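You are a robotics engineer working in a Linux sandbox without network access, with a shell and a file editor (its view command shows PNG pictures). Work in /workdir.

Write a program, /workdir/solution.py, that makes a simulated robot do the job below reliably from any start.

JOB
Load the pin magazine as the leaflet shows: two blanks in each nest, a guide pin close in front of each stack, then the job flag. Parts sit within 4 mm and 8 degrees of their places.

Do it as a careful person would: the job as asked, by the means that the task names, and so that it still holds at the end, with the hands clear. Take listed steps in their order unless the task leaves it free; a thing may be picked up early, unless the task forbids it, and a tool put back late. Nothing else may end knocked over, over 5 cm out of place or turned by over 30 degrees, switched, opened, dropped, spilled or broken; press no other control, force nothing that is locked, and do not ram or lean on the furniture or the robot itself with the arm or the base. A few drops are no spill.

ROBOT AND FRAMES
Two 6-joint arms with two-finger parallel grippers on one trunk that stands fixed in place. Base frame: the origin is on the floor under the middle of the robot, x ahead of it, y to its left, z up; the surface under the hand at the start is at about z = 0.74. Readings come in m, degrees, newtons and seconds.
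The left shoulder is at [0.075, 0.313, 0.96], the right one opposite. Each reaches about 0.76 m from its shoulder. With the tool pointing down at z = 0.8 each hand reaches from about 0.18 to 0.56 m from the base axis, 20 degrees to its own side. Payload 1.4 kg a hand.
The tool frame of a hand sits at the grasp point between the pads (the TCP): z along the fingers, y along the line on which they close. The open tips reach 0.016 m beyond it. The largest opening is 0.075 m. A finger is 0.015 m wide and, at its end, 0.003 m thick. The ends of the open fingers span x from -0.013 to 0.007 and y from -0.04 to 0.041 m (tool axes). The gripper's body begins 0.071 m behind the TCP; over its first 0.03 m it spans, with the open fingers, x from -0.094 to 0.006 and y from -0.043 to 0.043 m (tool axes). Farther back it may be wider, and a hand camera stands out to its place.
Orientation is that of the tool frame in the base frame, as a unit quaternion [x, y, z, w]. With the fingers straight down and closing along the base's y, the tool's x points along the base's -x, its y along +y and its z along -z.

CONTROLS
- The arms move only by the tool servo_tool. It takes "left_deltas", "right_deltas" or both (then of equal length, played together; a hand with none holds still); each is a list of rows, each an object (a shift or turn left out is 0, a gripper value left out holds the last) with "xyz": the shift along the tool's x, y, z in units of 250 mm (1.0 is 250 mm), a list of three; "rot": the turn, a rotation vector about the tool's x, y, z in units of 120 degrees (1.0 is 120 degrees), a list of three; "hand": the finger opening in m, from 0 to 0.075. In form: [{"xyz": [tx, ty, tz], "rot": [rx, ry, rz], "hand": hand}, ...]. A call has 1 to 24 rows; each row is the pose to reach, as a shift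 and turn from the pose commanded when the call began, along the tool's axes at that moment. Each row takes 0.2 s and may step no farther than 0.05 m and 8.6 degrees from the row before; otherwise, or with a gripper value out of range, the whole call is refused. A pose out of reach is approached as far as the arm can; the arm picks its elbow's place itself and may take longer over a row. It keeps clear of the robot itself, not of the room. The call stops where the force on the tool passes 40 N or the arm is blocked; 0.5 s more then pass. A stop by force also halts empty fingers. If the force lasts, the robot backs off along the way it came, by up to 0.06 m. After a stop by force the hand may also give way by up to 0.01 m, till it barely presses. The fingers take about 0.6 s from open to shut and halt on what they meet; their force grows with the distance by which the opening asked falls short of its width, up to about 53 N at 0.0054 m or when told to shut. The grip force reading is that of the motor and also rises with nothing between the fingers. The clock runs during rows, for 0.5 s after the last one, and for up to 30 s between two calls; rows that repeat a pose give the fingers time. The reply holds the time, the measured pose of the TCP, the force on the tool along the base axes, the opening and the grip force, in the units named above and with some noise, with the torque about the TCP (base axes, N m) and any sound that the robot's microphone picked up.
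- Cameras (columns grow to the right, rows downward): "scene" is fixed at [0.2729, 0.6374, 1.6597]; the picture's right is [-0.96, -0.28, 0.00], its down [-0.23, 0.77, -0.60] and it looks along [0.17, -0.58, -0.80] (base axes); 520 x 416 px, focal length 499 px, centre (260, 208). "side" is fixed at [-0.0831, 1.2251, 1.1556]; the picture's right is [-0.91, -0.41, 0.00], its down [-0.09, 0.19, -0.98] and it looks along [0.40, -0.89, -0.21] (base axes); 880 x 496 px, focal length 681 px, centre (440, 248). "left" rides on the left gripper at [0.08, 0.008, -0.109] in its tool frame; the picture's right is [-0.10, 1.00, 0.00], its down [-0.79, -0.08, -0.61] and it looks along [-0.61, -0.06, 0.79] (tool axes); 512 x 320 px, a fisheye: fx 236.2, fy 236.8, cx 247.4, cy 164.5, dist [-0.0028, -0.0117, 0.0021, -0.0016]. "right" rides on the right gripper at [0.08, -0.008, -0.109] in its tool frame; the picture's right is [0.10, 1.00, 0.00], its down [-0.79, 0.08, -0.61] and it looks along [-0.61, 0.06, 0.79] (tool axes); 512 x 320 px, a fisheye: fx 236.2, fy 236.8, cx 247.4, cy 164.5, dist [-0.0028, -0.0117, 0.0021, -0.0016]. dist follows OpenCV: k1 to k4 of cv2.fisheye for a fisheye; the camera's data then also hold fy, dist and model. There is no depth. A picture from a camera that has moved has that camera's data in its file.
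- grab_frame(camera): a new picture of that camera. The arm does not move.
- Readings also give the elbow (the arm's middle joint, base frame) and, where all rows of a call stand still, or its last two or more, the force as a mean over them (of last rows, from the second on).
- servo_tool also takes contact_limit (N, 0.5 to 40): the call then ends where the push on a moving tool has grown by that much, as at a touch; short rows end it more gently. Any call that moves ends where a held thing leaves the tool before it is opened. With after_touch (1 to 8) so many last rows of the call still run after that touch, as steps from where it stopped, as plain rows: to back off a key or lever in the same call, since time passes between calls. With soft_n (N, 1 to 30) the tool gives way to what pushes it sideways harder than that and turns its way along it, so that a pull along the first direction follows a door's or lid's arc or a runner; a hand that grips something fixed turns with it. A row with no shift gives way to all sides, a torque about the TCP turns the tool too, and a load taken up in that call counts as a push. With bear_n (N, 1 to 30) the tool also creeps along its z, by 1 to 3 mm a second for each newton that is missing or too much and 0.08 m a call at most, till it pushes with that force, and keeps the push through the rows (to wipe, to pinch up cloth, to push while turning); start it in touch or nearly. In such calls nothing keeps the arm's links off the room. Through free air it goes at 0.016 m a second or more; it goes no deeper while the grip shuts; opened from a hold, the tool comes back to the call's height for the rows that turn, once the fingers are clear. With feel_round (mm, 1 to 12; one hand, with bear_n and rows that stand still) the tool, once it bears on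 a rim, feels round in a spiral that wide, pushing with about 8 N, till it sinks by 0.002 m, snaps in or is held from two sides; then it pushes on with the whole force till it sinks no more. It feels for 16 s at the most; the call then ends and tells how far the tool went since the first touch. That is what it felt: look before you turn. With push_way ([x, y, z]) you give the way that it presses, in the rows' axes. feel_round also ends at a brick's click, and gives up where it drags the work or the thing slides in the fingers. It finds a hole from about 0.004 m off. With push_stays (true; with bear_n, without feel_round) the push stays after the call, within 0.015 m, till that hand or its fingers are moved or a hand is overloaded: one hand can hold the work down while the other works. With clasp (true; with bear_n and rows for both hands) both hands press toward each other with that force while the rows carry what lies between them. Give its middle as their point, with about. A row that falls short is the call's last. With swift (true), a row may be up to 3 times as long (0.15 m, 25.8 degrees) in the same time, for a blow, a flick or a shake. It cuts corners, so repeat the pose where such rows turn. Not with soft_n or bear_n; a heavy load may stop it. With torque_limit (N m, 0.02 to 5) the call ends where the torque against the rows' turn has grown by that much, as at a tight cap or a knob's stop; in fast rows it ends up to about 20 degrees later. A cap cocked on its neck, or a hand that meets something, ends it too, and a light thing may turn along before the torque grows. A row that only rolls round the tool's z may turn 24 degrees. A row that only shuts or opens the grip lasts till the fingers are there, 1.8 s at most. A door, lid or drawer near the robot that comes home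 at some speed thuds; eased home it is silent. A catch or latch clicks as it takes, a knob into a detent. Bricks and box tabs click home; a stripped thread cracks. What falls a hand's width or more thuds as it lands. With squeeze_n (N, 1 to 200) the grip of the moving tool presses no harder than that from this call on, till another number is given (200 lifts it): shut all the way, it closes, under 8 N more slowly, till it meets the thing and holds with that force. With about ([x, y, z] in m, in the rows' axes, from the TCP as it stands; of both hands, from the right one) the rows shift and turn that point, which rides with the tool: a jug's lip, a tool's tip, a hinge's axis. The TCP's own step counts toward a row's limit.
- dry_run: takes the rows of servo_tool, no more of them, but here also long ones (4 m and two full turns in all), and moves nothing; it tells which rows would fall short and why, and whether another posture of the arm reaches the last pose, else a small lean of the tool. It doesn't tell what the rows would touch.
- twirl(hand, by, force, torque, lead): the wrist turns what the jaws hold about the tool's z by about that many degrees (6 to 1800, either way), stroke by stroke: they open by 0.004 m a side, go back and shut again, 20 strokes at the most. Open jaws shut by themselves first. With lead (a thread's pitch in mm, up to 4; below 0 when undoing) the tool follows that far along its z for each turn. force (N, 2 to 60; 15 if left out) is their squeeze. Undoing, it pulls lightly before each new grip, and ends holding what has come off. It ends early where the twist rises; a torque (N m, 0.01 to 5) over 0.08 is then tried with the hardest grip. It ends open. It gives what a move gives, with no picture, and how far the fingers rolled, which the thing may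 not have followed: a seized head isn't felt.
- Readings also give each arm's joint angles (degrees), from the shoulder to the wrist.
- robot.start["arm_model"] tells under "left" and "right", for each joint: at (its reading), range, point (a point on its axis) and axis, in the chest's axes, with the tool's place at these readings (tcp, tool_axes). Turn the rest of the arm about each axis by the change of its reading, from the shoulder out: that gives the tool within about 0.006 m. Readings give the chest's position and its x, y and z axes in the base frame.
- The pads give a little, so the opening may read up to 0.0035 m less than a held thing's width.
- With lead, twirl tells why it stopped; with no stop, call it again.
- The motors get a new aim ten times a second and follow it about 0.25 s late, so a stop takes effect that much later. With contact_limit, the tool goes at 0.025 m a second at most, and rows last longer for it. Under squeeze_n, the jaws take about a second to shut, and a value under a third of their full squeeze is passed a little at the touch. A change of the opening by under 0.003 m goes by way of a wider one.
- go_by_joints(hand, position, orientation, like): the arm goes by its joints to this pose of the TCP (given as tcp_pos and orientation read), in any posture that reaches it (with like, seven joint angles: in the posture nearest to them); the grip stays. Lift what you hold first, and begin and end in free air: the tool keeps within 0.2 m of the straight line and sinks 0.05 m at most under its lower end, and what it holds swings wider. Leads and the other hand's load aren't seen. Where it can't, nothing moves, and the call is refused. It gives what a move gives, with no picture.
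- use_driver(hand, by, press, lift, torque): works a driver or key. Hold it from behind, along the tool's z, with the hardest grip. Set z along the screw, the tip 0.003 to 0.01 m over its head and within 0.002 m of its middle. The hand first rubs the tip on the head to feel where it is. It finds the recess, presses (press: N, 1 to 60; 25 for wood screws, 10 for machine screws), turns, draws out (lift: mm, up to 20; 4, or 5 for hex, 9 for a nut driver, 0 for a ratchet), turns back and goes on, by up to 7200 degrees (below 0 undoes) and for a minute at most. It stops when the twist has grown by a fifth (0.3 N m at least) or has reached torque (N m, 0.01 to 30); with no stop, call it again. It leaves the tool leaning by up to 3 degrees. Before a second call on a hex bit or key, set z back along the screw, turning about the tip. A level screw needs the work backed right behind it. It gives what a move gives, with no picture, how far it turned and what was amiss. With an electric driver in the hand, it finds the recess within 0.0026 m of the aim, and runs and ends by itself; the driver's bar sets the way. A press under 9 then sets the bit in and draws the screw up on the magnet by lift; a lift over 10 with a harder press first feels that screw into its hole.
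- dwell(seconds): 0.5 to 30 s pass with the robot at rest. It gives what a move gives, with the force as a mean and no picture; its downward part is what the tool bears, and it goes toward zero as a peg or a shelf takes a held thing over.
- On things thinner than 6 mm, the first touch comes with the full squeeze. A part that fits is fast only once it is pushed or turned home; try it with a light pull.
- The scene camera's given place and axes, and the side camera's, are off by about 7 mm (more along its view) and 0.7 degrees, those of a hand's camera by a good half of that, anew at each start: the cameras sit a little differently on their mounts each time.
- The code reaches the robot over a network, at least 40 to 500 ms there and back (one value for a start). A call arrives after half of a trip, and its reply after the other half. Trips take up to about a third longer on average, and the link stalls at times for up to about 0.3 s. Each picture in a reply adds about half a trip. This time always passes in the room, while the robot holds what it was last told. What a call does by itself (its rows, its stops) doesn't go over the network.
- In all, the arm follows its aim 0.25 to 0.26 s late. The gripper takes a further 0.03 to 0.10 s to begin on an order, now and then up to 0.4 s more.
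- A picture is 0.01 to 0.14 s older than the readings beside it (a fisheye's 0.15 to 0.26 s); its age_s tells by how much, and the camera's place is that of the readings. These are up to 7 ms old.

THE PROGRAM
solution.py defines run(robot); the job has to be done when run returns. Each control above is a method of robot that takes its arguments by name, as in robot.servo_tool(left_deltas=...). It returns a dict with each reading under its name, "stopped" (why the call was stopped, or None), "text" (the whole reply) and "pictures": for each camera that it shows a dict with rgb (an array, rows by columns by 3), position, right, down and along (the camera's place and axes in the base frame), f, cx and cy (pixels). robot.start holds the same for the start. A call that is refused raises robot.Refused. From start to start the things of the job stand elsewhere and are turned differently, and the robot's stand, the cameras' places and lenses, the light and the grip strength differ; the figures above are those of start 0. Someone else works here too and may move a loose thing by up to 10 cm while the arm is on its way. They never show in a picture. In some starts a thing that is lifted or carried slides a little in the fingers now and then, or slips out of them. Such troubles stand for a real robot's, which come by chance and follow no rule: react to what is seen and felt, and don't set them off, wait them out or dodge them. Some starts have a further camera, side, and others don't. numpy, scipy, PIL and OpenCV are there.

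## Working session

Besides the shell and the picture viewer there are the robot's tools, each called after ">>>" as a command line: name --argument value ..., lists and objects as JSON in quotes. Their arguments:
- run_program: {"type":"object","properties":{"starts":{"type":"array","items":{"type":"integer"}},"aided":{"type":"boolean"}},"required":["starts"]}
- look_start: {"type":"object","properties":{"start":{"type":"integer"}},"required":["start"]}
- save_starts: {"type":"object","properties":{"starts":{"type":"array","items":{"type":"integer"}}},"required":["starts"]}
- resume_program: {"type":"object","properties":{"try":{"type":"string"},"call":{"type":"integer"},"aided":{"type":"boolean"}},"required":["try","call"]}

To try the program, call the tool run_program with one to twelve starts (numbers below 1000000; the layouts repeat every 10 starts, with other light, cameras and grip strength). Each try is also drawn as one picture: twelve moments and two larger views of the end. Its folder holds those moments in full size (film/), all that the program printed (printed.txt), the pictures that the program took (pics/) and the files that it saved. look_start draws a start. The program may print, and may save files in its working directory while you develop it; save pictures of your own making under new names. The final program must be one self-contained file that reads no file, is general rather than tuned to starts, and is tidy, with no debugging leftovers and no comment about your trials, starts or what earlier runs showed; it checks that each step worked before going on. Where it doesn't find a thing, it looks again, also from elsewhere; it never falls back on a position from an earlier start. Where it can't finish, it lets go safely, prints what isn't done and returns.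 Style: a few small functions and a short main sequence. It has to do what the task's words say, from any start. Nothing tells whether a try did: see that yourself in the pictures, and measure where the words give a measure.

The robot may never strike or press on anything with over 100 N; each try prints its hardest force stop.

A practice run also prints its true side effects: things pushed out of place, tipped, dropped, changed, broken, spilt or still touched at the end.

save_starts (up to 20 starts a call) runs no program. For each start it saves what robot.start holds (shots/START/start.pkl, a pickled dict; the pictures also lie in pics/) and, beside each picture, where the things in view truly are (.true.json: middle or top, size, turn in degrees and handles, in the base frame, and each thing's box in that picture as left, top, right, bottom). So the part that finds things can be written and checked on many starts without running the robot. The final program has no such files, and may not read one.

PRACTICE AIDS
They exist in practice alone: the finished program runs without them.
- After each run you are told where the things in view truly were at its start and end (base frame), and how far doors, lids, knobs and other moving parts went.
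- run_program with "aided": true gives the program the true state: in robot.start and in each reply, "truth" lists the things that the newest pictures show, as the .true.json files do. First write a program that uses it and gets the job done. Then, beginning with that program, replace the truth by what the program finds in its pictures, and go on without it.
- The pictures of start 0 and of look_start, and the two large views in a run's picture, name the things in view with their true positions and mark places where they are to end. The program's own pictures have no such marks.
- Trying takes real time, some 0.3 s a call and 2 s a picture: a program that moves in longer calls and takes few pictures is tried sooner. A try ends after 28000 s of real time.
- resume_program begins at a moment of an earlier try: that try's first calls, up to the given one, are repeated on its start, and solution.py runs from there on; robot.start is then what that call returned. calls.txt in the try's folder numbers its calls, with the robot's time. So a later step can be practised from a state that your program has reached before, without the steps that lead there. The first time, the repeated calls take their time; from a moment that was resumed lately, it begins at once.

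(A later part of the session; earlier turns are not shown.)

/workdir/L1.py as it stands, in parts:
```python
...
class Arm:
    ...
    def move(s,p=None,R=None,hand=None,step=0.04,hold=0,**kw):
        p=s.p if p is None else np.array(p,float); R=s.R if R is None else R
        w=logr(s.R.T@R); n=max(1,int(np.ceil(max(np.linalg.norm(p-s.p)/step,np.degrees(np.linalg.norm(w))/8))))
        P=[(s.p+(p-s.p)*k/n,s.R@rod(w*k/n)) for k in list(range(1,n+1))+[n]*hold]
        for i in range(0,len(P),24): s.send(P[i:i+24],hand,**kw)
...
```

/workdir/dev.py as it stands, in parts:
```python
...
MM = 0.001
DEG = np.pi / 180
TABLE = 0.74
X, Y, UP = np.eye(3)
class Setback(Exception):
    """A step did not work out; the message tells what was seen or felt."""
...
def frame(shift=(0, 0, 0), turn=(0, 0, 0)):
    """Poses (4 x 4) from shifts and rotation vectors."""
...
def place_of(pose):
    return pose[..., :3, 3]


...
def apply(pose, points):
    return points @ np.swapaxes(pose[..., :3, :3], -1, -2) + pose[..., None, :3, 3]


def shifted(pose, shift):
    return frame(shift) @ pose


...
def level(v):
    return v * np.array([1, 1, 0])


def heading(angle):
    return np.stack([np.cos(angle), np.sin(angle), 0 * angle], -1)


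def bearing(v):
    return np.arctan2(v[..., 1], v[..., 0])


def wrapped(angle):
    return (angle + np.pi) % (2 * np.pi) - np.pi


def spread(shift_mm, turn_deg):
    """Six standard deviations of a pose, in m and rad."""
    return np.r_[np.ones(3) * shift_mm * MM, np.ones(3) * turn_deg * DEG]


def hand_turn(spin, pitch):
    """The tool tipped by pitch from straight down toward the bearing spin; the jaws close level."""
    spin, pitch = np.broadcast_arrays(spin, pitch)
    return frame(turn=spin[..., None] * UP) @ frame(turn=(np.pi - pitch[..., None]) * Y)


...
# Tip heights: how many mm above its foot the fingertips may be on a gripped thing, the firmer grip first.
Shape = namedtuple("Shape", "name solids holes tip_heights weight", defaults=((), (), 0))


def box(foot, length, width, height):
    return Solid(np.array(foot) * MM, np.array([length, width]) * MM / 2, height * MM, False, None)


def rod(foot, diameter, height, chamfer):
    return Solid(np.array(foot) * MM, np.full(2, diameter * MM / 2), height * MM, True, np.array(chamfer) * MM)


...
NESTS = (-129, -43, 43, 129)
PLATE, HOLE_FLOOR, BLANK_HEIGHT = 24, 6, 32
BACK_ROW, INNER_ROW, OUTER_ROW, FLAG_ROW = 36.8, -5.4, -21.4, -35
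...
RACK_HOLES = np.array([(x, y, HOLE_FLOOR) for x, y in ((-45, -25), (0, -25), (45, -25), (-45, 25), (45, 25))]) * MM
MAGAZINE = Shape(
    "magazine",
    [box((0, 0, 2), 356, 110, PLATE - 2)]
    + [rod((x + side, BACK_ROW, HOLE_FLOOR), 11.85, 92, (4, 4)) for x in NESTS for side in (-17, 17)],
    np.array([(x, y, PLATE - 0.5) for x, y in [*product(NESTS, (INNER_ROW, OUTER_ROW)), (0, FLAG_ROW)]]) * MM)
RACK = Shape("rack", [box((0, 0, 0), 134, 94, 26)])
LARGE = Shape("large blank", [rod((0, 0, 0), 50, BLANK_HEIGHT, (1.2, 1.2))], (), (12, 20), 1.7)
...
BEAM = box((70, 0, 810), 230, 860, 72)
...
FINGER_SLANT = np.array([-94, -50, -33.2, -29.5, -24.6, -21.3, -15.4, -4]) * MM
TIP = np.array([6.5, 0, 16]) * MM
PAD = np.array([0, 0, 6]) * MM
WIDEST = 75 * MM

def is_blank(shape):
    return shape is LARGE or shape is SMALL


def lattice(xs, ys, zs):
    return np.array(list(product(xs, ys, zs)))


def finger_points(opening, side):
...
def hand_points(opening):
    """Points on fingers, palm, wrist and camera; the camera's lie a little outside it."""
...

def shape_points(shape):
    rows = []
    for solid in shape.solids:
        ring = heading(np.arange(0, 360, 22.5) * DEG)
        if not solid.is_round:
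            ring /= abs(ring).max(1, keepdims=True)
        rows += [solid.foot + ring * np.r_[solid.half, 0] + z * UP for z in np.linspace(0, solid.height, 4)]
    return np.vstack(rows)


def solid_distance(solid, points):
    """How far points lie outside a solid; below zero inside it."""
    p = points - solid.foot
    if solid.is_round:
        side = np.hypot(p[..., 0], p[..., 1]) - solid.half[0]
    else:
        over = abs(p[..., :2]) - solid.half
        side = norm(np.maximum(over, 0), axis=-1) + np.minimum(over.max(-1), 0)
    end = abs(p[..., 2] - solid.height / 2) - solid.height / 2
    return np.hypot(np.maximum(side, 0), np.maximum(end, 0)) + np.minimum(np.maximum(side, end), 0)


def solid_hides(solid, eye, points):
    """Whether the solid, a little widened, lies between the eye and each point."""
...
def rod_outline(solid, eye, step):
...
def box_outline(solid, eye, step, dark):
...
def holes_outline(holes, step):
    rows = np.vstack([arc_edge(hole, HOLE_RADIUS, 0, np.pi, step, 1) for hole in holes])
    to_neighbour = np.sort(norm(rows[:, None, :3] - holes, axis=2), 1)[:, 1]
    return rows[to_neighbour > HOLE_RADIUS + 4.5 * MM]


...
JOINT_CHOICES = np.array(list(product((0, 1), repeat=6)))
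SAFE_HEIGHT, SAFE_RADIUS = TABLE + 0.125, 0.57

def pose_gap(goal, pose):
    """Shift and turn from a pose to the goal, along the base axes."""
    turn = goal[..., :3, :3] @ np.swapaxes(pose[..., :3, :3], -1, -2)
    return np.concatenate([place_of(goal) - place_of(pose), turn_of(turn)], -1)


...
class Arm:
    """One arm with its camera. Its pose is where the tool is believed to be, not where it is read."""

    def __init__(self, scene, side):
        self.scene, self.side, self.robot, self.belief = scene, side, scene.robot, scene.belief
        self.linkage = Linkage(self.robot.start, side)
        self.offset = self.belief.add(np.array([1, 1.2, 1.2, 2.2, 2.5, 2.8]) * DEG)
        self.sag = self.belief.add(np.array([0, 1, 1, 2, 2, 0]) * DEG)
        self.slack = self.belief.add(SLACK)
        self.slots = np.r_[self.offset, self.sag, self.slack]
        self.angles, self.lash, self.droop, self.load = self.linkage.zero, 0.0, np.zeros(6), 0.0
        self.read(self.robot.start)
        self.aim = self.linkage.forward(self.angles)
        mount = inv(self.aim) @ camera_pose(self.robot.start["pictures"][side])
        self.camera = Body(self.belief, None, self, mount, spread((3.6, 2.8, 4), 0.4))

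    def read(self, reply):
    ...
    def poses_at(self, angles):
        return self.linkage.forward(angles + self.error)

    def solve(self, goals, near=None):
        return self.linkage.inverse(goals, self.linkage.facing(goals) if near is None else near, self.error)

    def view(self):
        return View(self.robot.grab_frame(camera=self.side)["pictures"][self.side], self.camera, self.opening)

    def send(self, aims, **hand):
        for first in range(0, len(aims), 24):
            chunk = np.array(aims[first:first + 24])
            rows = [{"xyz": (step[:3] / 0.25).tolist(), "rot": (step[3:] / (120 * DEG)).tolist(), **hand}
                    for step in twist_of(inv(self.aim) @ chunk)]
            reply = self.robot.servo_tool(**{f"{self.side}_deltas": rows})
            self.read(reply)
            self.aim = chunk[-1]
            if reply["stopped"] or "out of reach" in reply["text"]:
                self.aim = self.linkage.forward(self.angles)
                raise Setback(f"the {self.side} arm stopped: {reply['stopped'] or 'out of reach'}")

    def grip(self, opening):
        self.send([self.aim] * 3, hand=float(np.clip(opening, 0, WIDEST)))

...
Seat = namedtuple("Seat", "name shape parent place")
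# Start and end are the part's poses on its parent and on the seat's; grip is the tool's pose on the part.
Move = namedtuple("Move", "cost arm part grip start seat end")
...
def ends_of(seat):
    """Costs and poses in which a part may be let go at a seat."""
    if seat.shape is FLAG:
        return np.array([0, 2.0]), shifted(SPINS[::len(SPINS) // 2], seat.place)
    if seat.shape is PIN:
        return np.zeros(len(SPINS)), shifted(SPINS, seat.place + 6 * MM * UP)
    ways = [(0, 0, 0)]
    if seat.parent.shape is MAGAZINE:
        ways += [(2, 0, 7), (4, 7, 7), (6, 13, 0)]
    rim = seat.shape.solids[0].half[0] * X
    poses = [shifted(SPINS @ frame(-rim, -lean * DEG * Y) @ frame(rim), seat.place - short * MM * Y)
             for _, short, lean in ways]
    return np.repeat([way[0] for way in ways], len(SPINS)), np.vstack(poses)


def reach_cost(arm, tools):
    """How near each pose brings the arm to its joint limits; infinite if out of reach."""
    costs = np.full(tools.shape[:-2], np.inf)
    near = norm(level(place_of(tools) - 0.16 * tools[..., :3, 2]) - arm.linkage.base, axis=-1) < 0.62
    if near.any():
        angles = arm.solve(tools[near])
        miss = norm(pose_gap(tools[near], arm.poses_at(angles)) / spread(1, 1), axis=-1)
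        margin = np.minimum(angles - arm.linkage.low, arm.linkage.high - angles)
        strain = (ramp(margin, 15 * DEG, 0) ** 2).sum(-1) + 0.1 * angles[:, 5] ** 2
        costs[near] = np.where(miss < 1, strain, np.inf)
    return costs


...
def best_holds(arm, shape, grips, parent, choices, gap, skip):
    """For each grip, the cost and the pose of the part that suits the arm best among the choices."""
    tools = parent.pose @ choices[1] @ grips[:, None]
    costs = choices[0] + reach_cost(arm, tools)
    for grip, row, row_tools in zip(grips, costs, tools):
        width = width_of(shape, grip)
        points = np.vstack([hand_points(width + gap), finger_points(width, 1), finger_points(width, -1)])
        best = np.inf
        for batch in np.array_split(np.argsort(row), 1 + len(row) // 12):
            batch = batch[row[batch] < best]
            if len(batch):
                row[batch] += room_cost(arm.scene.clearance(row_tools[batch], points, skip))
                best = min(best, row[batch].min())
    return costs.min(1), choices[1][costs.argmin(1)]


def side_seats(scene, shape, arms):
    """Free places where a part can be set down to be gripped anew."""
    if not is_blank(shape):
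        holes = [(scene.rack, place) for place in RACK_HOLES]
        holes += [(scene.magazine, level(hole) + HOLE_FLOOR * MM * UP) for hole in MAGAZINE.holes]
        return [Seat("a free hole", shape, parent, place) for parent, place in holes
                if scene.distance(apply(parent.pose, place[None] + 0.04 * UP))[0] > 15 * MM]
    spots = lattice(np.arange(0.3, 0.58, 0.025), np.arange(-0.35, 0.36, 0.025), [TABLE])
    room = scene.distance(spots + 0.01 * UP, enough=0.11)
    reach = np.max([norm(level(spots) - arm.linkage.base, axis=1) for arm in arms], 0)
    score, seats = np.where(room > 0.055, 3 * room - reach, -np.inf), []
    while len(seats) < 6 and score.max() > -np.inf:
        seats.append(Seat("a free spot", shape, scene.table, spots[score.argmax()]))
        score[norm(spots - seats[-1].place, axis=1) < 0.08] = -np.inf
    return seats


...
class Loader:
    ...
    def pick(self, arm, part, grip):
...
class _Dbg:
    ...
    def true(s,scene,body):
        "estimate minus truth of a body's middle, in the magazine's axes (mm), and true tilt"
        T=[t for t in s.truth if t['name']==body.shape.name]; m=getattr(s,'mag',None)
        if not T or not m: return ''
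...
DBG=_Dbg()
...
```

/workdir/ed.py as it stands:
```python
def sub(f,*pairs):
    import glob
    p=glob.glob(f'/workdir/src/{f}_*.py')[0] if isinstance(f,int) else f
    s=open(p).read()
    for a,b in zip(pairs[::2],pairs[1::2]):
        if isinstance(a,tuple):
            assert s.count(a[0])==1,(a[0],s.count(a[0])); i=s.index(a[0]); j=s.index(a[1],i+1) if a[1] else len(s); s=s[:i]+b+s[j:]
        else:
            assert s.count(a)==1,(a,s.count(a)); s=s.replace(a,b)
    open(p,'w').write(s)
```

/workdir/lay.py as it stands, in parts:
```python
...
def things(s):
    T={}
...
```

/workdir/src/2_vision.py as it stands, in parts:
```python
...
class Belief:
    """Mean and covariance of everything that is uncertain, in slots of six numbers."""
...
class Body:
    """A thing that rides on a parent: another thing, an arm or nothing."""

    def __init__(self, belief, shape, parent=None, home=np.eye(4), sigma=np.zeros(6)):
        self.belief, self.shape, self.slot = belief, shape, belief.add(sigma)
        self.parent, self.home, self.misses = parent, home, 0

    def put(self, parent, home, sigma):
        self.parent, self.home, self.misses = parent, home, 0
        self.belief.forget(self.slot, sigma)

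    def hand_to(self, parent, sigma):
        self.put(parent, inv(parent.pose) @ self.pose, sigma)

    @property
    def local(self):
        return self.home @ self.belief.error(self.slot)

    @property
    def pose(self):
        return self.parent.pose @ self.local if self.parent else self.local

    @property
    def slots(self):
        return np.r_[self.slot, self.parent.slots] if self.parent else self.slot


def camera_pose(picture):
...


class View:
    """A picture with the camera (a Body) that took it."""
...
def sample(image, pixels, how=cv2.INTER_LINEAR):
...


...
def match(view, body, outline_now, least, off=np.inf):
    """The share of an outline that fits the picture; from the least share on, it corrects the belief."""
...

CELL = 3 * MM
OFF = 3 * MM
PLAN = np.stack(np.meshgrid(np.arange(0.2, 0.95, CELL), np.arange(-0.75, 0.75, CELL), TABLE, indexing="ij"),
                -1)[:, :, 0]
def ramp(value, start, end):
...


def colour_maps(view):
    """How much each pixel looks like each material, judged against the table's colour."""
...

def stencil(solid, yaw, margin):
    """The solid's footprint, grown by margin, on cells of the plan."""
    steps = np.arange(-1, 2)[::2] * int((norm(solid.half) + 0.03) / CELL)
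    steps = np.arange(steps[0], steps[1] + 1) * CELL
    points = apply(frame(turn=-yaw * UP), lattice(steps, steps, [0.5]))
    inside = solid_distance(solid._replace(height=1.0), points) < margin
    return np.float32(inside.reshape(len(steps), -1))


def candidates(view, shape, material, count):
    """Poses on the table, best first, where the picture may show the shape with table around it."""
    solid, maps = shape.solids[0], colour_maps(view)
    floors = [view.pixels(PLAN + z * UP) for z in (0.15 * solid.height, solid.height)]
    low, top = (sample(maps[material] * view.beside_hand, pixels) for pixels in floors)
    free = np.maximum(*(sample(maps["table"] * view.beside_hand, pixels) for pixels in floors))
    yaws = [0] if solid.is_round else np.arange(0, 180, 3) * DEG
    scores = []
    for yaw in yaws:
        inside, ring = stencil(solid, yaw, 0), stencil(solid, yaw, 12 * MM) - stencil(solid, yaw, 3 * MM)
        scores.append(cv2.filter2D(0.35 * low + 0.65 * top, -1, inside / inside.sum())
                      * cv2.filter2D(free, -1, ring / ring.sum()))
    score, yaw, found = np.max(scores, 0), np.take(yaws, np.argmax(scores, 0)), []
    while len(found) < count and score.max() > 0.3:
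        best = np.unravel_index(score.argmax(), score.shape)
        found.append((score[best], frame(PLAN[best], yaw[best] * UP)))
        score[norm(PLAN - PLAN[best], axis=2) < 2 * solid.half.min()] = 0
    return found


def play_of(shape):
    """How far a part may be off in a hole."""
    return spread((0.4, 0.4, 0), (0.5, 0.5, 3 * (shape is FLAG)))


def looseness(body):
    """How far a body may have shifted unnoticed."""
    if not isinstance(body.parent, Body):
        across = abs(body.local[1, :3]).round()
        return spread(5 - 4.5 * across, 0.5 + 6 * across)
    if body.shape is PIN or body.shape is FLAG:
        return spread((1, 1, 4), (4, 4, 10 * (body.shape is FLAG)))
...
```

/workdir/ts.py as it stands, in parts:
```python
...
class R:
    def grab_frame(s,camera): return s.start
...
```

```bash
cd /workdir && python - <<'E'
from ed import sub
sub(1,
'''Shape = namedtuple("Shape", "name solids holes tip_heights weight", defaults=((), (), 0))
''','''Shape = namedtuple("Shape", "name material solids holes tip_heights weight", defaults=((), (), 0))
Seat = namedtuple("Seat", "name shape parent pose")
''',
'''    "magazine",
    [box''','''    "magazine", "black",
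    [box''',
('RACK = Shape("rack"','BEAM = '),'''RACK = Shape("rack", "blue", [box((0, 0, 0), 134, 94, 26)])
LARGE = Shape("large blank", "metal", [rod((0, 0, 0), 50, BLANK_HEIGHT, (1.2, 1.2))], (), (12, 20), 1.7)
SMALL = Shape("small blank", "metal", [rod((0, 0, 0), 35.9, BLANK_HEIGHT, (1.2, 1.2))], (), (12, 20), 0.9)
PIN = Shape("guide pin", "metal", [rod((0, 0, 0), 11.85, 92, (2.7, 3))], (), (70, 77), 0.7)
FLAG = Shape("job flag", "yellow", [rod((0, 0, 0), 12, 36.5, (2, 3)), box((0, 0, 36.5), 29.4, 10.8, 33)],
             (), (46, 55), 0.2)
''',
'''TIP = np.array([6.5, 0, 16]) * MM
''','''TIP = np.array([6.5, 0, 16]) * MM
TIP_CORNERS = np.array([TIP, (FINGER_SLANT[-1], 0, TIP[2])])
''',
'''def lattice(xs''','''def is_lying(pose):
    return pose[2, 2] < 0.6


def in_hole(thing):
    """Whether a part, or a seat, is a pin's or the flag's in the magazine or the rack."""
    return not is_blank(thing.shape) and thing.parent.shape is not None


def laid_down(shape):
    """The pose of a part that lies along x with its middle over the origin, and the box of its lower half."""
    top = shape.solids[-1]
    length, radius = top.foot[2] + top.height, shape.solids[0].half[0]
    pose = frame((-length / 2, 0, radius), np.pi / 2 * Y) @ frame(turn=np.pi / 2 * UP)
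    return pose, box((0, 0, 0), length / MM, (top.half[0] + radius) / MM, 1.2 * radius / MM)


def seats_of(magazine):
    """The places to fill, in the leaflet's order."""
    nests = [(n, NESTS[n - 1], shape, row) for shape, row, numbers in
             ((LARGE, OUTER_ROW, (1, 4)), (SMALL, INNER_ROW, (2, 3))) for n in numbers]
    seats = []
    for (layer, word), (n, x, shape, _) in product(enumerate(("lower", "upper")), nests):
        y = BACK_ROW - np.sqrt((shape.solids[0].half[0] / MM + 6) ** 2 - 17 ** 2)
        seats.append((f"the {word} blank of nest {n}", shape, (x, y, PLATE + layer * BLANK_HEIGHT)))
    seats += [(f"the guide pin of nest {n}", PIN, (x, row, HOLE_FLOOR)) for n, x, _, row in nests]
    seats.append(("the job flag", FLAG, (0, FLAG_ROW, HOLE_FLOOR)))
    return [Seat(name, shape, magazine, frame(np.array(place) * MM)) for name, shape, place in seats]


def lattice(xs''',
('def shape_points(shape):','def solid_distance'),'''def solid_points(solid):
    ring = heading(np.arange(0, 360, 22.5) * DEG)
    if not solid.is_round:
        ring /= abs(ring).max(1, keepdims=True)
    return np.vstack([solid.foot + ring * np.r_[solid.half, 0] + z * UP for z in np.linspace(0, solid.height, 4)])


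def shape_points(shape):
    return np.vstack([solid_points(solid) for solid in shape.solids])


''')

sub(2,
'''    """A thing that rides on a parent: another thing, an arm or nothing."""''',
'''    """A thing that rides on a parent: another thing, an arm or nothing. Its error is in the parent's axes."""''',
('    def hand_to(self','    @property\n    def pose'),'''    @property
    def local(self):
        error = self.belief.error(self.slot)
        local = error @ self.home
        if not isinstance(self.parent, Arm):
            local[:3, 3] = place_of(self.home) + place_of(error)
        return local

''',
('CELL = 3 * MM','PLAN = '),'CELL = 3 * MM\n',
('def stencil(',None),'''def stencil(solid, yaw, margin):
    """The solid's footprint, grown by margin, on cells of the plan."""
    count = int((norm(solid.half) + 0.02) / CELL)
    steps = np.arange(-count, count + 1) * CELL
    points = apply(frame(turn=-yaw * UP), lattice(steps, steps, [0.5]))
    inside = solid_distance(solid._replace(height=1.0), points) < margin
    return np.float32(inside.reshape(len(steps), -1))


def candidates(view, ground, wanted, table, solid, count):
    """Scores and poses on the ground, best first, where the solid's footprint has the wanted colour."""
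    floors = [view.pixels(ground + z * UP) for z in (0.15 * solid.height, solid.height)]
    low, top = (sample(wanted * view.beside_hand, pixels) for pixels in floors)
    filled = 0.35 * low + 0.65 * top if solid.is_round else np.minimum(low, top)
    free = np.maximum(*(sample((0.4 * table + 0.6 * (1 - wanted)) * view.beside_hand, pixels) for pixels in floors))
    yaws = [0] if solid.is_round else np.arange(0, 180, 3) * DEG
    scores = []
    for yaw in yaws:
        inside, ring = stencil(solid, yaw, 0), stencil(solid, yaw, 12 * MM) - stencil(solid, yaw, 3 * MM)
        scores.append(cv2.filter2D(filled, -1, inside / inside.sum()) * cv2.filter2D(free, -1, ring / ring.sum()))
    score, yaw, found = np.max(scores, 0), np.take(yaws, np.argmax(scores, 0)), []
    while len(found) < count and score.max() > 0.3:
        best = np.unravel_index(score.argmax(), score.shape)
        found.append((score[best], frame(ground[best], yaw[best] * UP)))
        score[norm(PLAN - PLAN[best], axis=2) < max(2 * solid.half.min(), 0.035)] = 0
    return found


def resting(body):
    """Where on its parent a body is to be sought: a hole keeps it in place."""
    return body.home if in_hole(body) and body.shape is PIN else body.local


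def looseness(thing, pose):
    """How far a body, or a part at a seat, may be from a pose on its parent."""
    if isinstance(thing.parent, Arm):
        return spread((4, 0.4, 4), (0.5, 6, 0.5))
    if in_hole(thing):
        return spread((0.4, 0.4, 0), (1.2, 1.2, 4 * (thing.shape is FLAG)))
    if is_lying(pose):
        return spread((6, 6, 1), 3 * abs(pose[[1, 0, 2], 2]) + 7 * UP)
    return spread((4, 4, 0), (0, 0, 2 * (not thing.shape.solids[-1].is_round)))


class Scene:
    """The things on the table, and what the cameras tell about them."""

    def __init__(self, robot):
        self.robot, self.belief = robot, Belief()
        self.cameras = {name: Body(self.belief, None, None, camera_pose(picture), spread(7, 0.6))
                        for name, picture in sorted(robot.start["pictures"].items()) if name in ("scene", "side")}
        self.table, self.magazine, self.rack = (Body(self.belief, shape) for shape in (None, MAGAZINE, RACK))
        self.things = [self.magazine, self.rack] + [Body(self.belief, shape) for shape in 4 * [LARGE, SMALL]]
        for shape, place in zip(4 * [PIN] + [FLAG], RACK_HOLES):
            self.things.append(Body(self.belief, shape, self.rack, frame(place), spread((0.4, 0.4, 0), 0.5)))
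        self.seats = seats_of(self.magazine)

    @property
    def missing(self):
        return [body for body in self.things if not body.parent]

    @property
    def bodies(self):
        missing = self.missing
        return [body for body in self.things if body.parent and body.parent not in missing]

    def fixed_view(self, name):
        return View(self.robot.grab_frame(camera=name)["pictures"][name], self.cameras[name])

    def outline(self, view, body):
        """The edges of a body that the view should show, and their share of all its edges."""
        pose, eye = body.pose, place_of(view.camera.pose)
        own_eye = apply(inv(pose), eye[None])[0]
        step = np.clip(3 * norm(own_eye) / view.focal[0], 1.5 * MM, 5 * MM)
        pieces = [(solid, rod_outline(solid, own_eye, step) if solid.is_round
                   else box_outline(solid, own_eye, 1.5 * step, int(body.shape is MAGAZINE)))
                  for solid in body.shape.solids]
        if len(body.shape.holes):
            pieces.append((body.shape.solids[0], holes_outline(body.shape.holes, step)))
        rows = np.vstack([piece for _, piece in pieces])
        owners = np.concatenate([np.full(len(piece), id(solid)) for solid, piece in pieces])
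        points = apply(pose, rows[:, :3])
        pixels = view.pixels(points)
        seen = sample(view.beside_hand, pixels) > 0.5
        if view.opening is not None:
            in_tool = apply(inv(view.camera.parent.pose), points)
            between = (abs(in_tool[:, 1]) < view.opening / 2 + 3 * MM) & (norm(in_tool, axis=1) < 0.045)
            seen |= between & (sample(view.in_frame, pixels) > 0.5)
        for other in self.bodies:
            local = apply(inv(other.pose), np.vstack([eye, points]))
            for solid in other.shape.solids:
                seen &= ~solid_hides(solid, local[0], local[1:]) | ((owners == id(solid)) & (other is body))
        return rows[seen], seen.mean()

    def sight(self, view, body, least=0.6, off=np.inf):
        """Find a body near where it is believed to be; gives the share of its outline that fits."""
        return match(view, body, lambda: self.outline(view, body)[0], least, off)

    def adopt(self, view, body, guesses, least):
        """Move a body to the best fitting of some (parent, pose) guesses, if any fits."""
        belief, shares = self.belief, []
        for parent, pose in guesses:
            before = belief.mean.copy(), belief.cov.copy(), body.parent, body.home, body.misses
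            doubt = 1 + min(body.misses, 1) if body.parent else 2 if parent is self.table else 1
            body.parent = parent
            body.put(parent, pose, doubt * looseness(body, pose))
            shows = self.outline(view, body)[1] > 0.4
            shares.append(self.sight(view, body, least, np.inf if before[2] else 3.5 * MM) if shows else 0)
            if shares[-1] == max(shares):
                best = belief.mean, belief.cov, body.parent, body.home, body.misses
            belief.mean, belief.cov, body.parent, body.home, body.misses = before
        if max(shares, default=0) >= least:
            belief.mean, belief.cov, body.parent, body.home, body.misses = best
        return max(shares, default=0) >= least

    def track(self, view, body, loose):
        """Sight a body, also where it has shifted a little if loose; count a miss if it should show and does not."""
        edges, in_view = self.outline(view, body)
        if len(edges) < 14:
            return False
        share = self.sight(view, body, 0.8 if loose else 0.6)
        found = share >= 0.6
        if loose and share < 0.8:
            found = (self.adopt(view, body, [(body.parent, resting(body))], max(share + 0.15, 0.7))
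                     or found and self.sight(view, body) >= 0.6)
        body.misses = 0 if found else body.misses + (in_view > 0.5 and share < 0.45)
        return found

    def spots(self, view, material, solid, count):
        """Where a solid of some material may rest, on the table or on a plate, that is no known thing."""
        maps, ground = colour_maps(view), PLAN.copy()
        known = np.zeros(view.image.shape[:2], np.uint8)
        for body in self.bodies:
            for solid in body.shape.solids:
                if solid.half.min() > 0.04:
                    on_plate = solid_distance(solid, apply(inv(body.pose), PLAN + 0.01 * UP)) < 0
                    ground[on_plate, 2] += solid.foot[2] + solid.height
                else:
                    pixels = view.pixels(apply(body.pose, solid_points(solid)))
                    cv2.fillConvexPoly(known, cv2.convexHull(np.int32(pixels.round())), 1)
        return candidates(view, ground, maps[material] * (1 - known), maps["table"], solid, count)

    def find_magazine(self, view):
        guesses = [(self.table, pose @ frame(turn=half * np.pi * UP))
                   for _, pose in self.spots(view, "black", MAGAZINE.solids[0], 2) for half in (0, 1)]
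        self.adopt(view, self.magazine, guesses, 0.7)

    def find_rack(self, view):
        """Its ends are told apart by the flag, or else by the way it stood before."""
        yellow = cv2.GaussianBlur(colour_maps(view)["yellow"], (0, 0), 2)
        head = RACK_HOLES[-1] + lattice((-10, 0, 10), [0], (42, 52, 67)) * MM

        def likelihood(pose):
            return sample(yellow, view.pixels(apply(pose, head))).mean() + 0.02 * pose[:2, 0] @ self.rack.home[:2, 0]

        guesses = [(self.table, max(pose, pose @ frame(turn=np.pi * UP), key=likelihood))
                   for _, pose in self.spots(view, "blue", RACK.solids[0], 2)]
        self.adopt(view, self.rack, guesses, 0.72)

    def guesses(self, view, shape):
        """Ranked groups of guesses for a missing part: it may stand somewhere, sit in a seat or lie."""
        close = view.opening is not None
        if close or is_blank(shape):
            for score, pose in self.spots(view, shape.material, shape.solids[0], 10 if is_blank(shape) else 2):
                yield score + 2 * is_blank(shape), shape, [(self.table, pose)]
        for seat in self.seats + self.hole_seats(shape) if close else []:
            if seat.shape is shape and self.is_free(seat):
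                yield 1, shape, [(seat.parent, seat.pose)]
        if close or not is_blank(shape):
            lying, solid = laid_down(shape)
            turns = frame(turn=np.outer(np.arange(0, 181, 30 if is_blank(shape) else 180) * DEG, UP))
            for score, pose in self.spots(view, shape.material, solid, 2):
                yield score, shape, [(self.table, pose @ turn @ lying) for turn in turns]

    def survey(self, view):
        """Look in a view for the things that are missing."""
        if not self.magazine.parent:
            self.find_magazine(view)
        if not self.rack.parent:
            self.find_rack(view)
        shapes = {body.shape.name: body.shape for body in self.missing if body.shape.tip_heights}
        groups = [group for shape in shapes.values() for group in self.guesses(view, shape)]
        for rank, shape, guesses in sorted(groups, key=lambda group: -group[0]):
            wanted = [body for body in self.missing if body.shape is shape]
            if wanted and self.is_free(Seat("", shape, *guesses[0])):
                if self.adopt(view, wanted[0], guesses, 0.75):
                    DBG("FOUND", shape.name, round(float(rank), 2), DBG.true(self, wanted[0]))  #D

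    def hole_seats(self, shape):
        """All ways for a pin or the flag to stand in a hole."""
        holes = [(self.rack, place) for place in RACK_HOLES]
        holes += [(self.magazine, level(hole) + HOLE_FLOOR * MM * UP) for hole in MAGAZINE.holes]
        quarters = range(0 if is_blank(shape) else 4 if shape is FLAG else 1)
        return [Seat("a free hole", shape, parent, frame(place, quarter * np.pi / 2 * UP))
                for (parent, place), quarter in product(holes, quarters)]

    def is_free(self, seat, skip=(), room=-2 * MM):
        """Whether the seat is known, with some room round the middle of a part that would sit there."""
        solid = seat.shape.solids[0]
        middle = apply(seat.parent.pose @ seat.pose, (0.5 if is_blank(seat.shape) else 0.8) * solid.height * UP[None])
        skip = [*skip, self.rack] + [body for body in self.bodies if isinstance(body.parent, Arm)]
        least = min(solid.half[0], solid.height / 2) + room
        return seat.parent not in self.missing and self.distance(middle, skip)[0] > least

    def occupant(self, seat):
        """The part that stands at or near a seat, and how far it is off as a share of what is allowed."""
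        for body in self.bodies if seat.parent.parent else []:
            off = inv(seat.parent.pose @ seat.pose) @ body.pose
            near = norm(place_of(off)) < 0.02 and not is_lying(off)
            if body.shape is seat.shape and near and not isinstance(body.parent, Arm):
                turn = abs(wrapped(2 * bearing(off[:3, 0]))) / 2 * (body.shape is FLAG)
                return body, max(norm(place_of(off)) / (4 * MM), turn / (8 * DEG))
        return None, np.inf

    def distance(self, points, skip=(), enough=0.02):
        """From each point to the nearest thing or the robot's beam, up to a distance that is enough."""
        nearest = np.minimum(solid_distance(BEAM, points), enough)
        for body in self.bodies:
            if body not in skip:
                local = apply(inv(body.pose), points)
                for solid in body.shape.solids:
                    near = np.flatnonzero(abs(local[:, 0] - solid.foot[0]) < solid.half[0] + enough)
                    near = near[abs(local[near, 1] - solid.foot[1]) < solid.half[1] + enough]
                    nearest[near] = np.minimum(nearest[near], solid_distance(solid, local[near]))
        return nearest

    def clearance(self, poses, points, skip=()):
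        """For each pose, the room between points that ride on it and the things or the table."""
        cloud = apply(poses, points)
        room = np.minimum(cloud[..., 2] - TABLE, 0.02)
        low = (cloud[..., 2] < TABLE + 0.125) | (cloud[..., 0] < 0.21)
        room[low] = np.minimum(room[low], self.distance(cloud[low], skip))
        return room.min(-1)

''')
sub(1,'''    return np.array(list(product(xs, ys, zs)))
''','''    return np.stack(np.meshgrid(xs, ys, zs, indexing="ij"), -1).reshape(-1, 3)
''')
sub(3,'''not where it is read."""

''','''not where it is read."""

    shape = None

''','spread((3.6, 2.8, 4), 0.4)','spread(3.6, 0.4)',
'''                raise Setback(f"the {self.side} arm stopped: {reply['stopped'] or 'out of reach'}")
''','''                raise Setback(f"the {self.side} arm stopped: {reply['stopped'] or 'out of reach'}")
            if self.held and self.opening < EMPTY:
                raise Setback(f"the {self.held.shape.name} is no longer between the fingers")
''','SAFE_HEIGHT, SAFE_RADIUS =','EMPTY = 5 * MM\nSAFE_HEIGHT, SAFE_RADIUS =')
E
cat > src/4_plan.py <<'E'

# ---------------------------------------------------------------- choosing grips

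# Start and end are the part's poses on its parent and on the seat's; grip is the tool's pose on the part.
Move = namedtuple("Move", "cost arm part grip start seat end slides", defaults=(False,))

PITCHES = np.array([0, 12, 24, 35, 45, 52, 56, 59, 61, 90, 115, 135]) * DEG
SPINS = frame(turn=np.outer(np.arange(0, 360, 10) * DEG, UP))
PICK_GAP, RELEASE_GAP = 20 * MM, 9 * MM
RELAY_COST = 4


def width_of(shape, grip):
    solid = shape.solids[-1]
    return 2 * (solid.half[0] if solid.is_round else solid.half @ abs(grip[:2, 1]).round())


def jaw_points(shape, grip, gap):
    """Points on the hand as it opens by the gap round a part."""
    width = width_of(shape, grip)
    return np.vstack([hand_points(width + gap), finger_points(width, 1), finger_points(width, -1)])


def grips_of(shape, lying=False, pinches=(0,)):
    """Costs and poses of the tool on a part. The fingertips reach a little past its axis; in a pinch they
    stay back by a share of its radius."""
    costs, grips = [], []
    for quarter, pitch, (shallow, height), pinch in product(
            range(4 if shape is FLAG else 1), PITCHES[lying | (PITCHES < 1.2)], enumerate(shape.tip_heights), pinches):
        turn = hand_turn(0, pitch)
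        corners = apply(turn, TIP_CORNERS)
        past = (3.5 if lying and not is_blank(shape) else 6) * MM - pinch * shape.solids[0].half[0]
        grip = shifted(turn, (past - corners[:, 0].max(), 0, height * MM - corners[:, 2].min()))
        costs.append(0.7 * shallow + min(3 * (pitch - 32 * DEG) ** 2, 1) + 8 * pinch)
        grips.append(frame(turn=quarter * np.pi / 2 * UP) @ grip)
    return np.array(costs), np.array(grips)


def likenesses(shape, pose):
    """Costs and poses that all describe a part as the given pose does."""
    poses = pose[None] if shape is FLAG else pose @ SPINS
    if is_lying(pose) and shape is not FLAG:
        poses = np.vstack([poses, poses @ frame(shape.solids[0].height * UP, np.pi * X)])
    return 20 * poses[:, 2, 1] ** 2 * (shape is not FLAG), poses


def ends_of(seat):
    """Costs and poses in which a part may be let go at a seat."""
    costs, poses = likenesses(seat.shape, seat.pose)
    if seat.shape is PIN and in_hole(seat):
        return costs, shifted(poses, 6 * MM * UP)
    if not is_blank(seat.shape) or seat.parent.shape is not MAGAZINE:
        return costs, poses
    rim, ways = seat.shape.solids[0].half[0] * X, [(0, 0, 0), (2, 0, 7), (5, 7, 7), (7, 13, 0)]
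    poses = [shifted(poses @ frame(-rim, -lean * DEG * Y) @ frame(rim), -short * MM * Y) for _, short, lean in ways]
    return np.repeat([way[0] for way in ways], len(costs)), np.vstack(poses)


def reach_cost(arm, tools):
    """How near each pose brings the arm to its joint limits; infinite if out of reach."""
    costs = np.full(tools.shape[:-2], np.inf)
    near = norm(level(place_of(tools) - 0.16 * tools[..., :3, 2]) - arm.linkage.base, axis=-1) < 0.62
    near &= tools[..., 2, 2] < -0.3
    if near.any():
        angles = arm.solve(tools[near])
        miss = norm(pose_gap(tools[near], arm.poses_at(angles)) / spread(1, 1), axis=-1)
        margin = np.minimum(angles - arm.linkage.low, arm.linkage.high - angles)
        strain = (ramp(margin, 15 * DEG, 0) ** 2).sum(-1) + 0.1 * angles[:, 5] ** 2
        costs[near] = np.where(miss < 1, strain, np.inf)
    return costs


def room_cost(clearance):
    return np.where(clearance > MM, 6 * MM / np.clip(clearance, MM, 12 * MM) - 0.5, np.inf)


def best_holds(arm, shape, grips, parent, choices, gap, skip, shifts=np.zeros((1, 3))):
    """For each grip, the cost and the pose of the part that suits the arm best among the choices."""
    tools = shifted((parent.pose @ choices[1] @ grips[:, None])[:, :, None], shifts)
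    costs = choices[0] + reach_cost(arm, tools).max(2)
    for grip, row, row_tools in zip(grips, costs, tools):
        points, best = jaw_points(shape, grip, gap), np.inf
        for batch in np.array_split(np.argsort(row), 1 + len(row) // 12):
            batch = batch[row[batch] < best]
            if len(batch):
                row[batch] += room_cost(arm.scene.clearance(row_tools[batch], points, skip).min(1))
                best = min(best, row[batch].min())
    return costs.min(1), choices[1][costs.argmin(1)]


def free_spots(scene, arms, count):
    """Places on the table with room round them, within reach of both arms."""
    spots = lattice(np.arange(0.3, 0.58, 0.025), np.arange(-0.35, 0.36, 0.025), [TABLE])
    room = scene.distance(spots + 0.01 * UP, enough=0.11)
    reach = np.max([norm(level(spots) - arm.linkage.base, axis=1) for arm in arms], 0)
    score, found = np.where(room > 0.055, 3 * room - reach, -np.inf), []
    while len(found) < count and score.max() > -np.inf:
        found.append(spots[score.argmax()])
        score[norm(spots - found[-1], axis=1) < 0.08] = -np.inf
    return found


def side_seats(scene, arms, part):
    """Free places where a part can be set down to be gripped anew."""
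    shape, spots = part.shape, free_spots(scene, arms, 6)
    poses = [frame(spot) for spot in spots if is_blank(shape)]
    if is_lying(part.pose):
        poses += [frame(spot, yaw * DEG * UP) @ laid_down(shape)[0]
                  for spot, yaw in product(spots[:4], range(0, 360 if shape is FLAG else 180, 45))]
    return ([Seat("a free spot", shape, scene.table, pose) for pose in poses]
            + [seat for seat in scene.hole_seats(shape) if scene.is_free(seat, [part], 4 * MM)])


def stack_of(scene, part):
    """The part, with the blank that it stands on or that stands on it."""
    return [body for body in scene.bodies if body is part
            or body.shape is part.shape and norm(level(place_of(body.pose - part.pose))) < 3 * MM]


def slides(scene, arms, part, seat):
    """Moves that shift a standing blank a short way; for that a pinch at its near side will do."""
    costs, grips = grips_of(part.shape, pinches=(0, 0.25, 0.5, 0.7))
    shift = level(place_of(seat.parent.pose @ seat.pose - part.pose))
    for arm in arms:
        holds = best_holds(arm, part.shape, grips, part.parent, likenesses(part.shape, part.local), RELEASE_GAP,
                           stack_of(scene, part), np.outer([0, 1], shift))
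        for cost, grip, start in zip(costs + holds[0], grips, holds[1]):
            end = inv(seat.parent.pose) @ shifted(part.parent.pose @ start, shift)
            yield Move(cost, arm, part, grip, start, seat, end, True)


def pulls(scene, arms, part):
    """Slides that bring a far blank nearer to an arm."""
    place = place_of(part.pose)
    way = min((arm.linkage.base - level(place) for arm in arms), key=norm)
    for spot in place + 0.05 * heading(bearing(way) + np.array([0, -30, 30, -55, 55]) * DEG):
        passed = np.linspace(place, spot, 4)[1:] + 0.01 * UP
        if scene.distance(passed, [part], 0.05).min() > part.shape.solids[0].half[0] + 8 * MM:
            return list(slides(scene, arms, part, Seat("a nearer spot", part.shape, scene.table, frame(spot))))
    return []


def carries(scene, arms, part, seat):
    """Moves that bring a part to the seat or, if those are poor, to a side seat on the way there."""
    shape, held = part.shape, part.parent in arms
    costs, grips = grips_of(shape, is_lying(part.pose))
    if held:
        costs, grips = np.r_[0, costs], np.vstack([inv(part.local)[None], grips])
        picks = {part.parent: (np.r_[0, np.inf + costs[1:]], [None] * len(grips))}
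    else:
        starts = likenesses(shape, resting(part))
        picks = {arm: best_holds(arm, shape, grips, part.parent, starts, PICK_GAP, [part]) for arm in arms}

    def ends(goal, gap):
        return {arm: best_holds(arm, shape, grips, goal.parent, ends_of(goal), gap, [part]) for arm in arms}

    def moves(goal, goal_ends, extra):
        return [Move(cost, arm, part, grip, start, goal, end) for arm, pick in picks.items() for cost, grip, start, end
                in zip(costs + pick[0] + goal_ends[arm][0] + extra, grips, pick[1], goal_ends[arm][1])]

    final = ends(seat, RELEASE_GAP) if seat else dict.fromkeys(arms, (0, None))
    yield moves(seat, final, 0) if seat else []
    found = []
    for side_seat in side_seats(scene, arms, part):
        between = ends(side_seat, PICK_GAP)
        # From a lying seat it is enough that the part can be stood up.
        enough = np.where(is_lying(side_seat.pose) & (grips[:, 2, 2] < -0.3), 3 * RELAY_COST, np.inf)
        onward = min((costs + between[arm][0] + np.minimum(final[arm][0], enough)).min() for arm in arms)
        found += moves(side_seat, between, RELAY_COST + onward)
    yield found
    yield pulls(scene, arms, part) if is_blank(shape) and not held and not is_lying(part.pose) else []


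def cheapest(rounds, random, variety):
    """The best move from rounds of ever more roundabout ones; variety keeps a failed move from being repeated."""
    best = None
    for moves in rounds:
        moves = [move._replace(cost=move.cost + variety * random.random()) for move in moves if move.cost < np.inf]
        best = min(moves + [best] * bool(best), key=lambda move: move.cost, default=None)
        if best and best.cost < RELAY_COST + 1:
            break
    if not best:
        raise Setback("no grip brings a part there")
    return best

E
```

```text
(no output)
```

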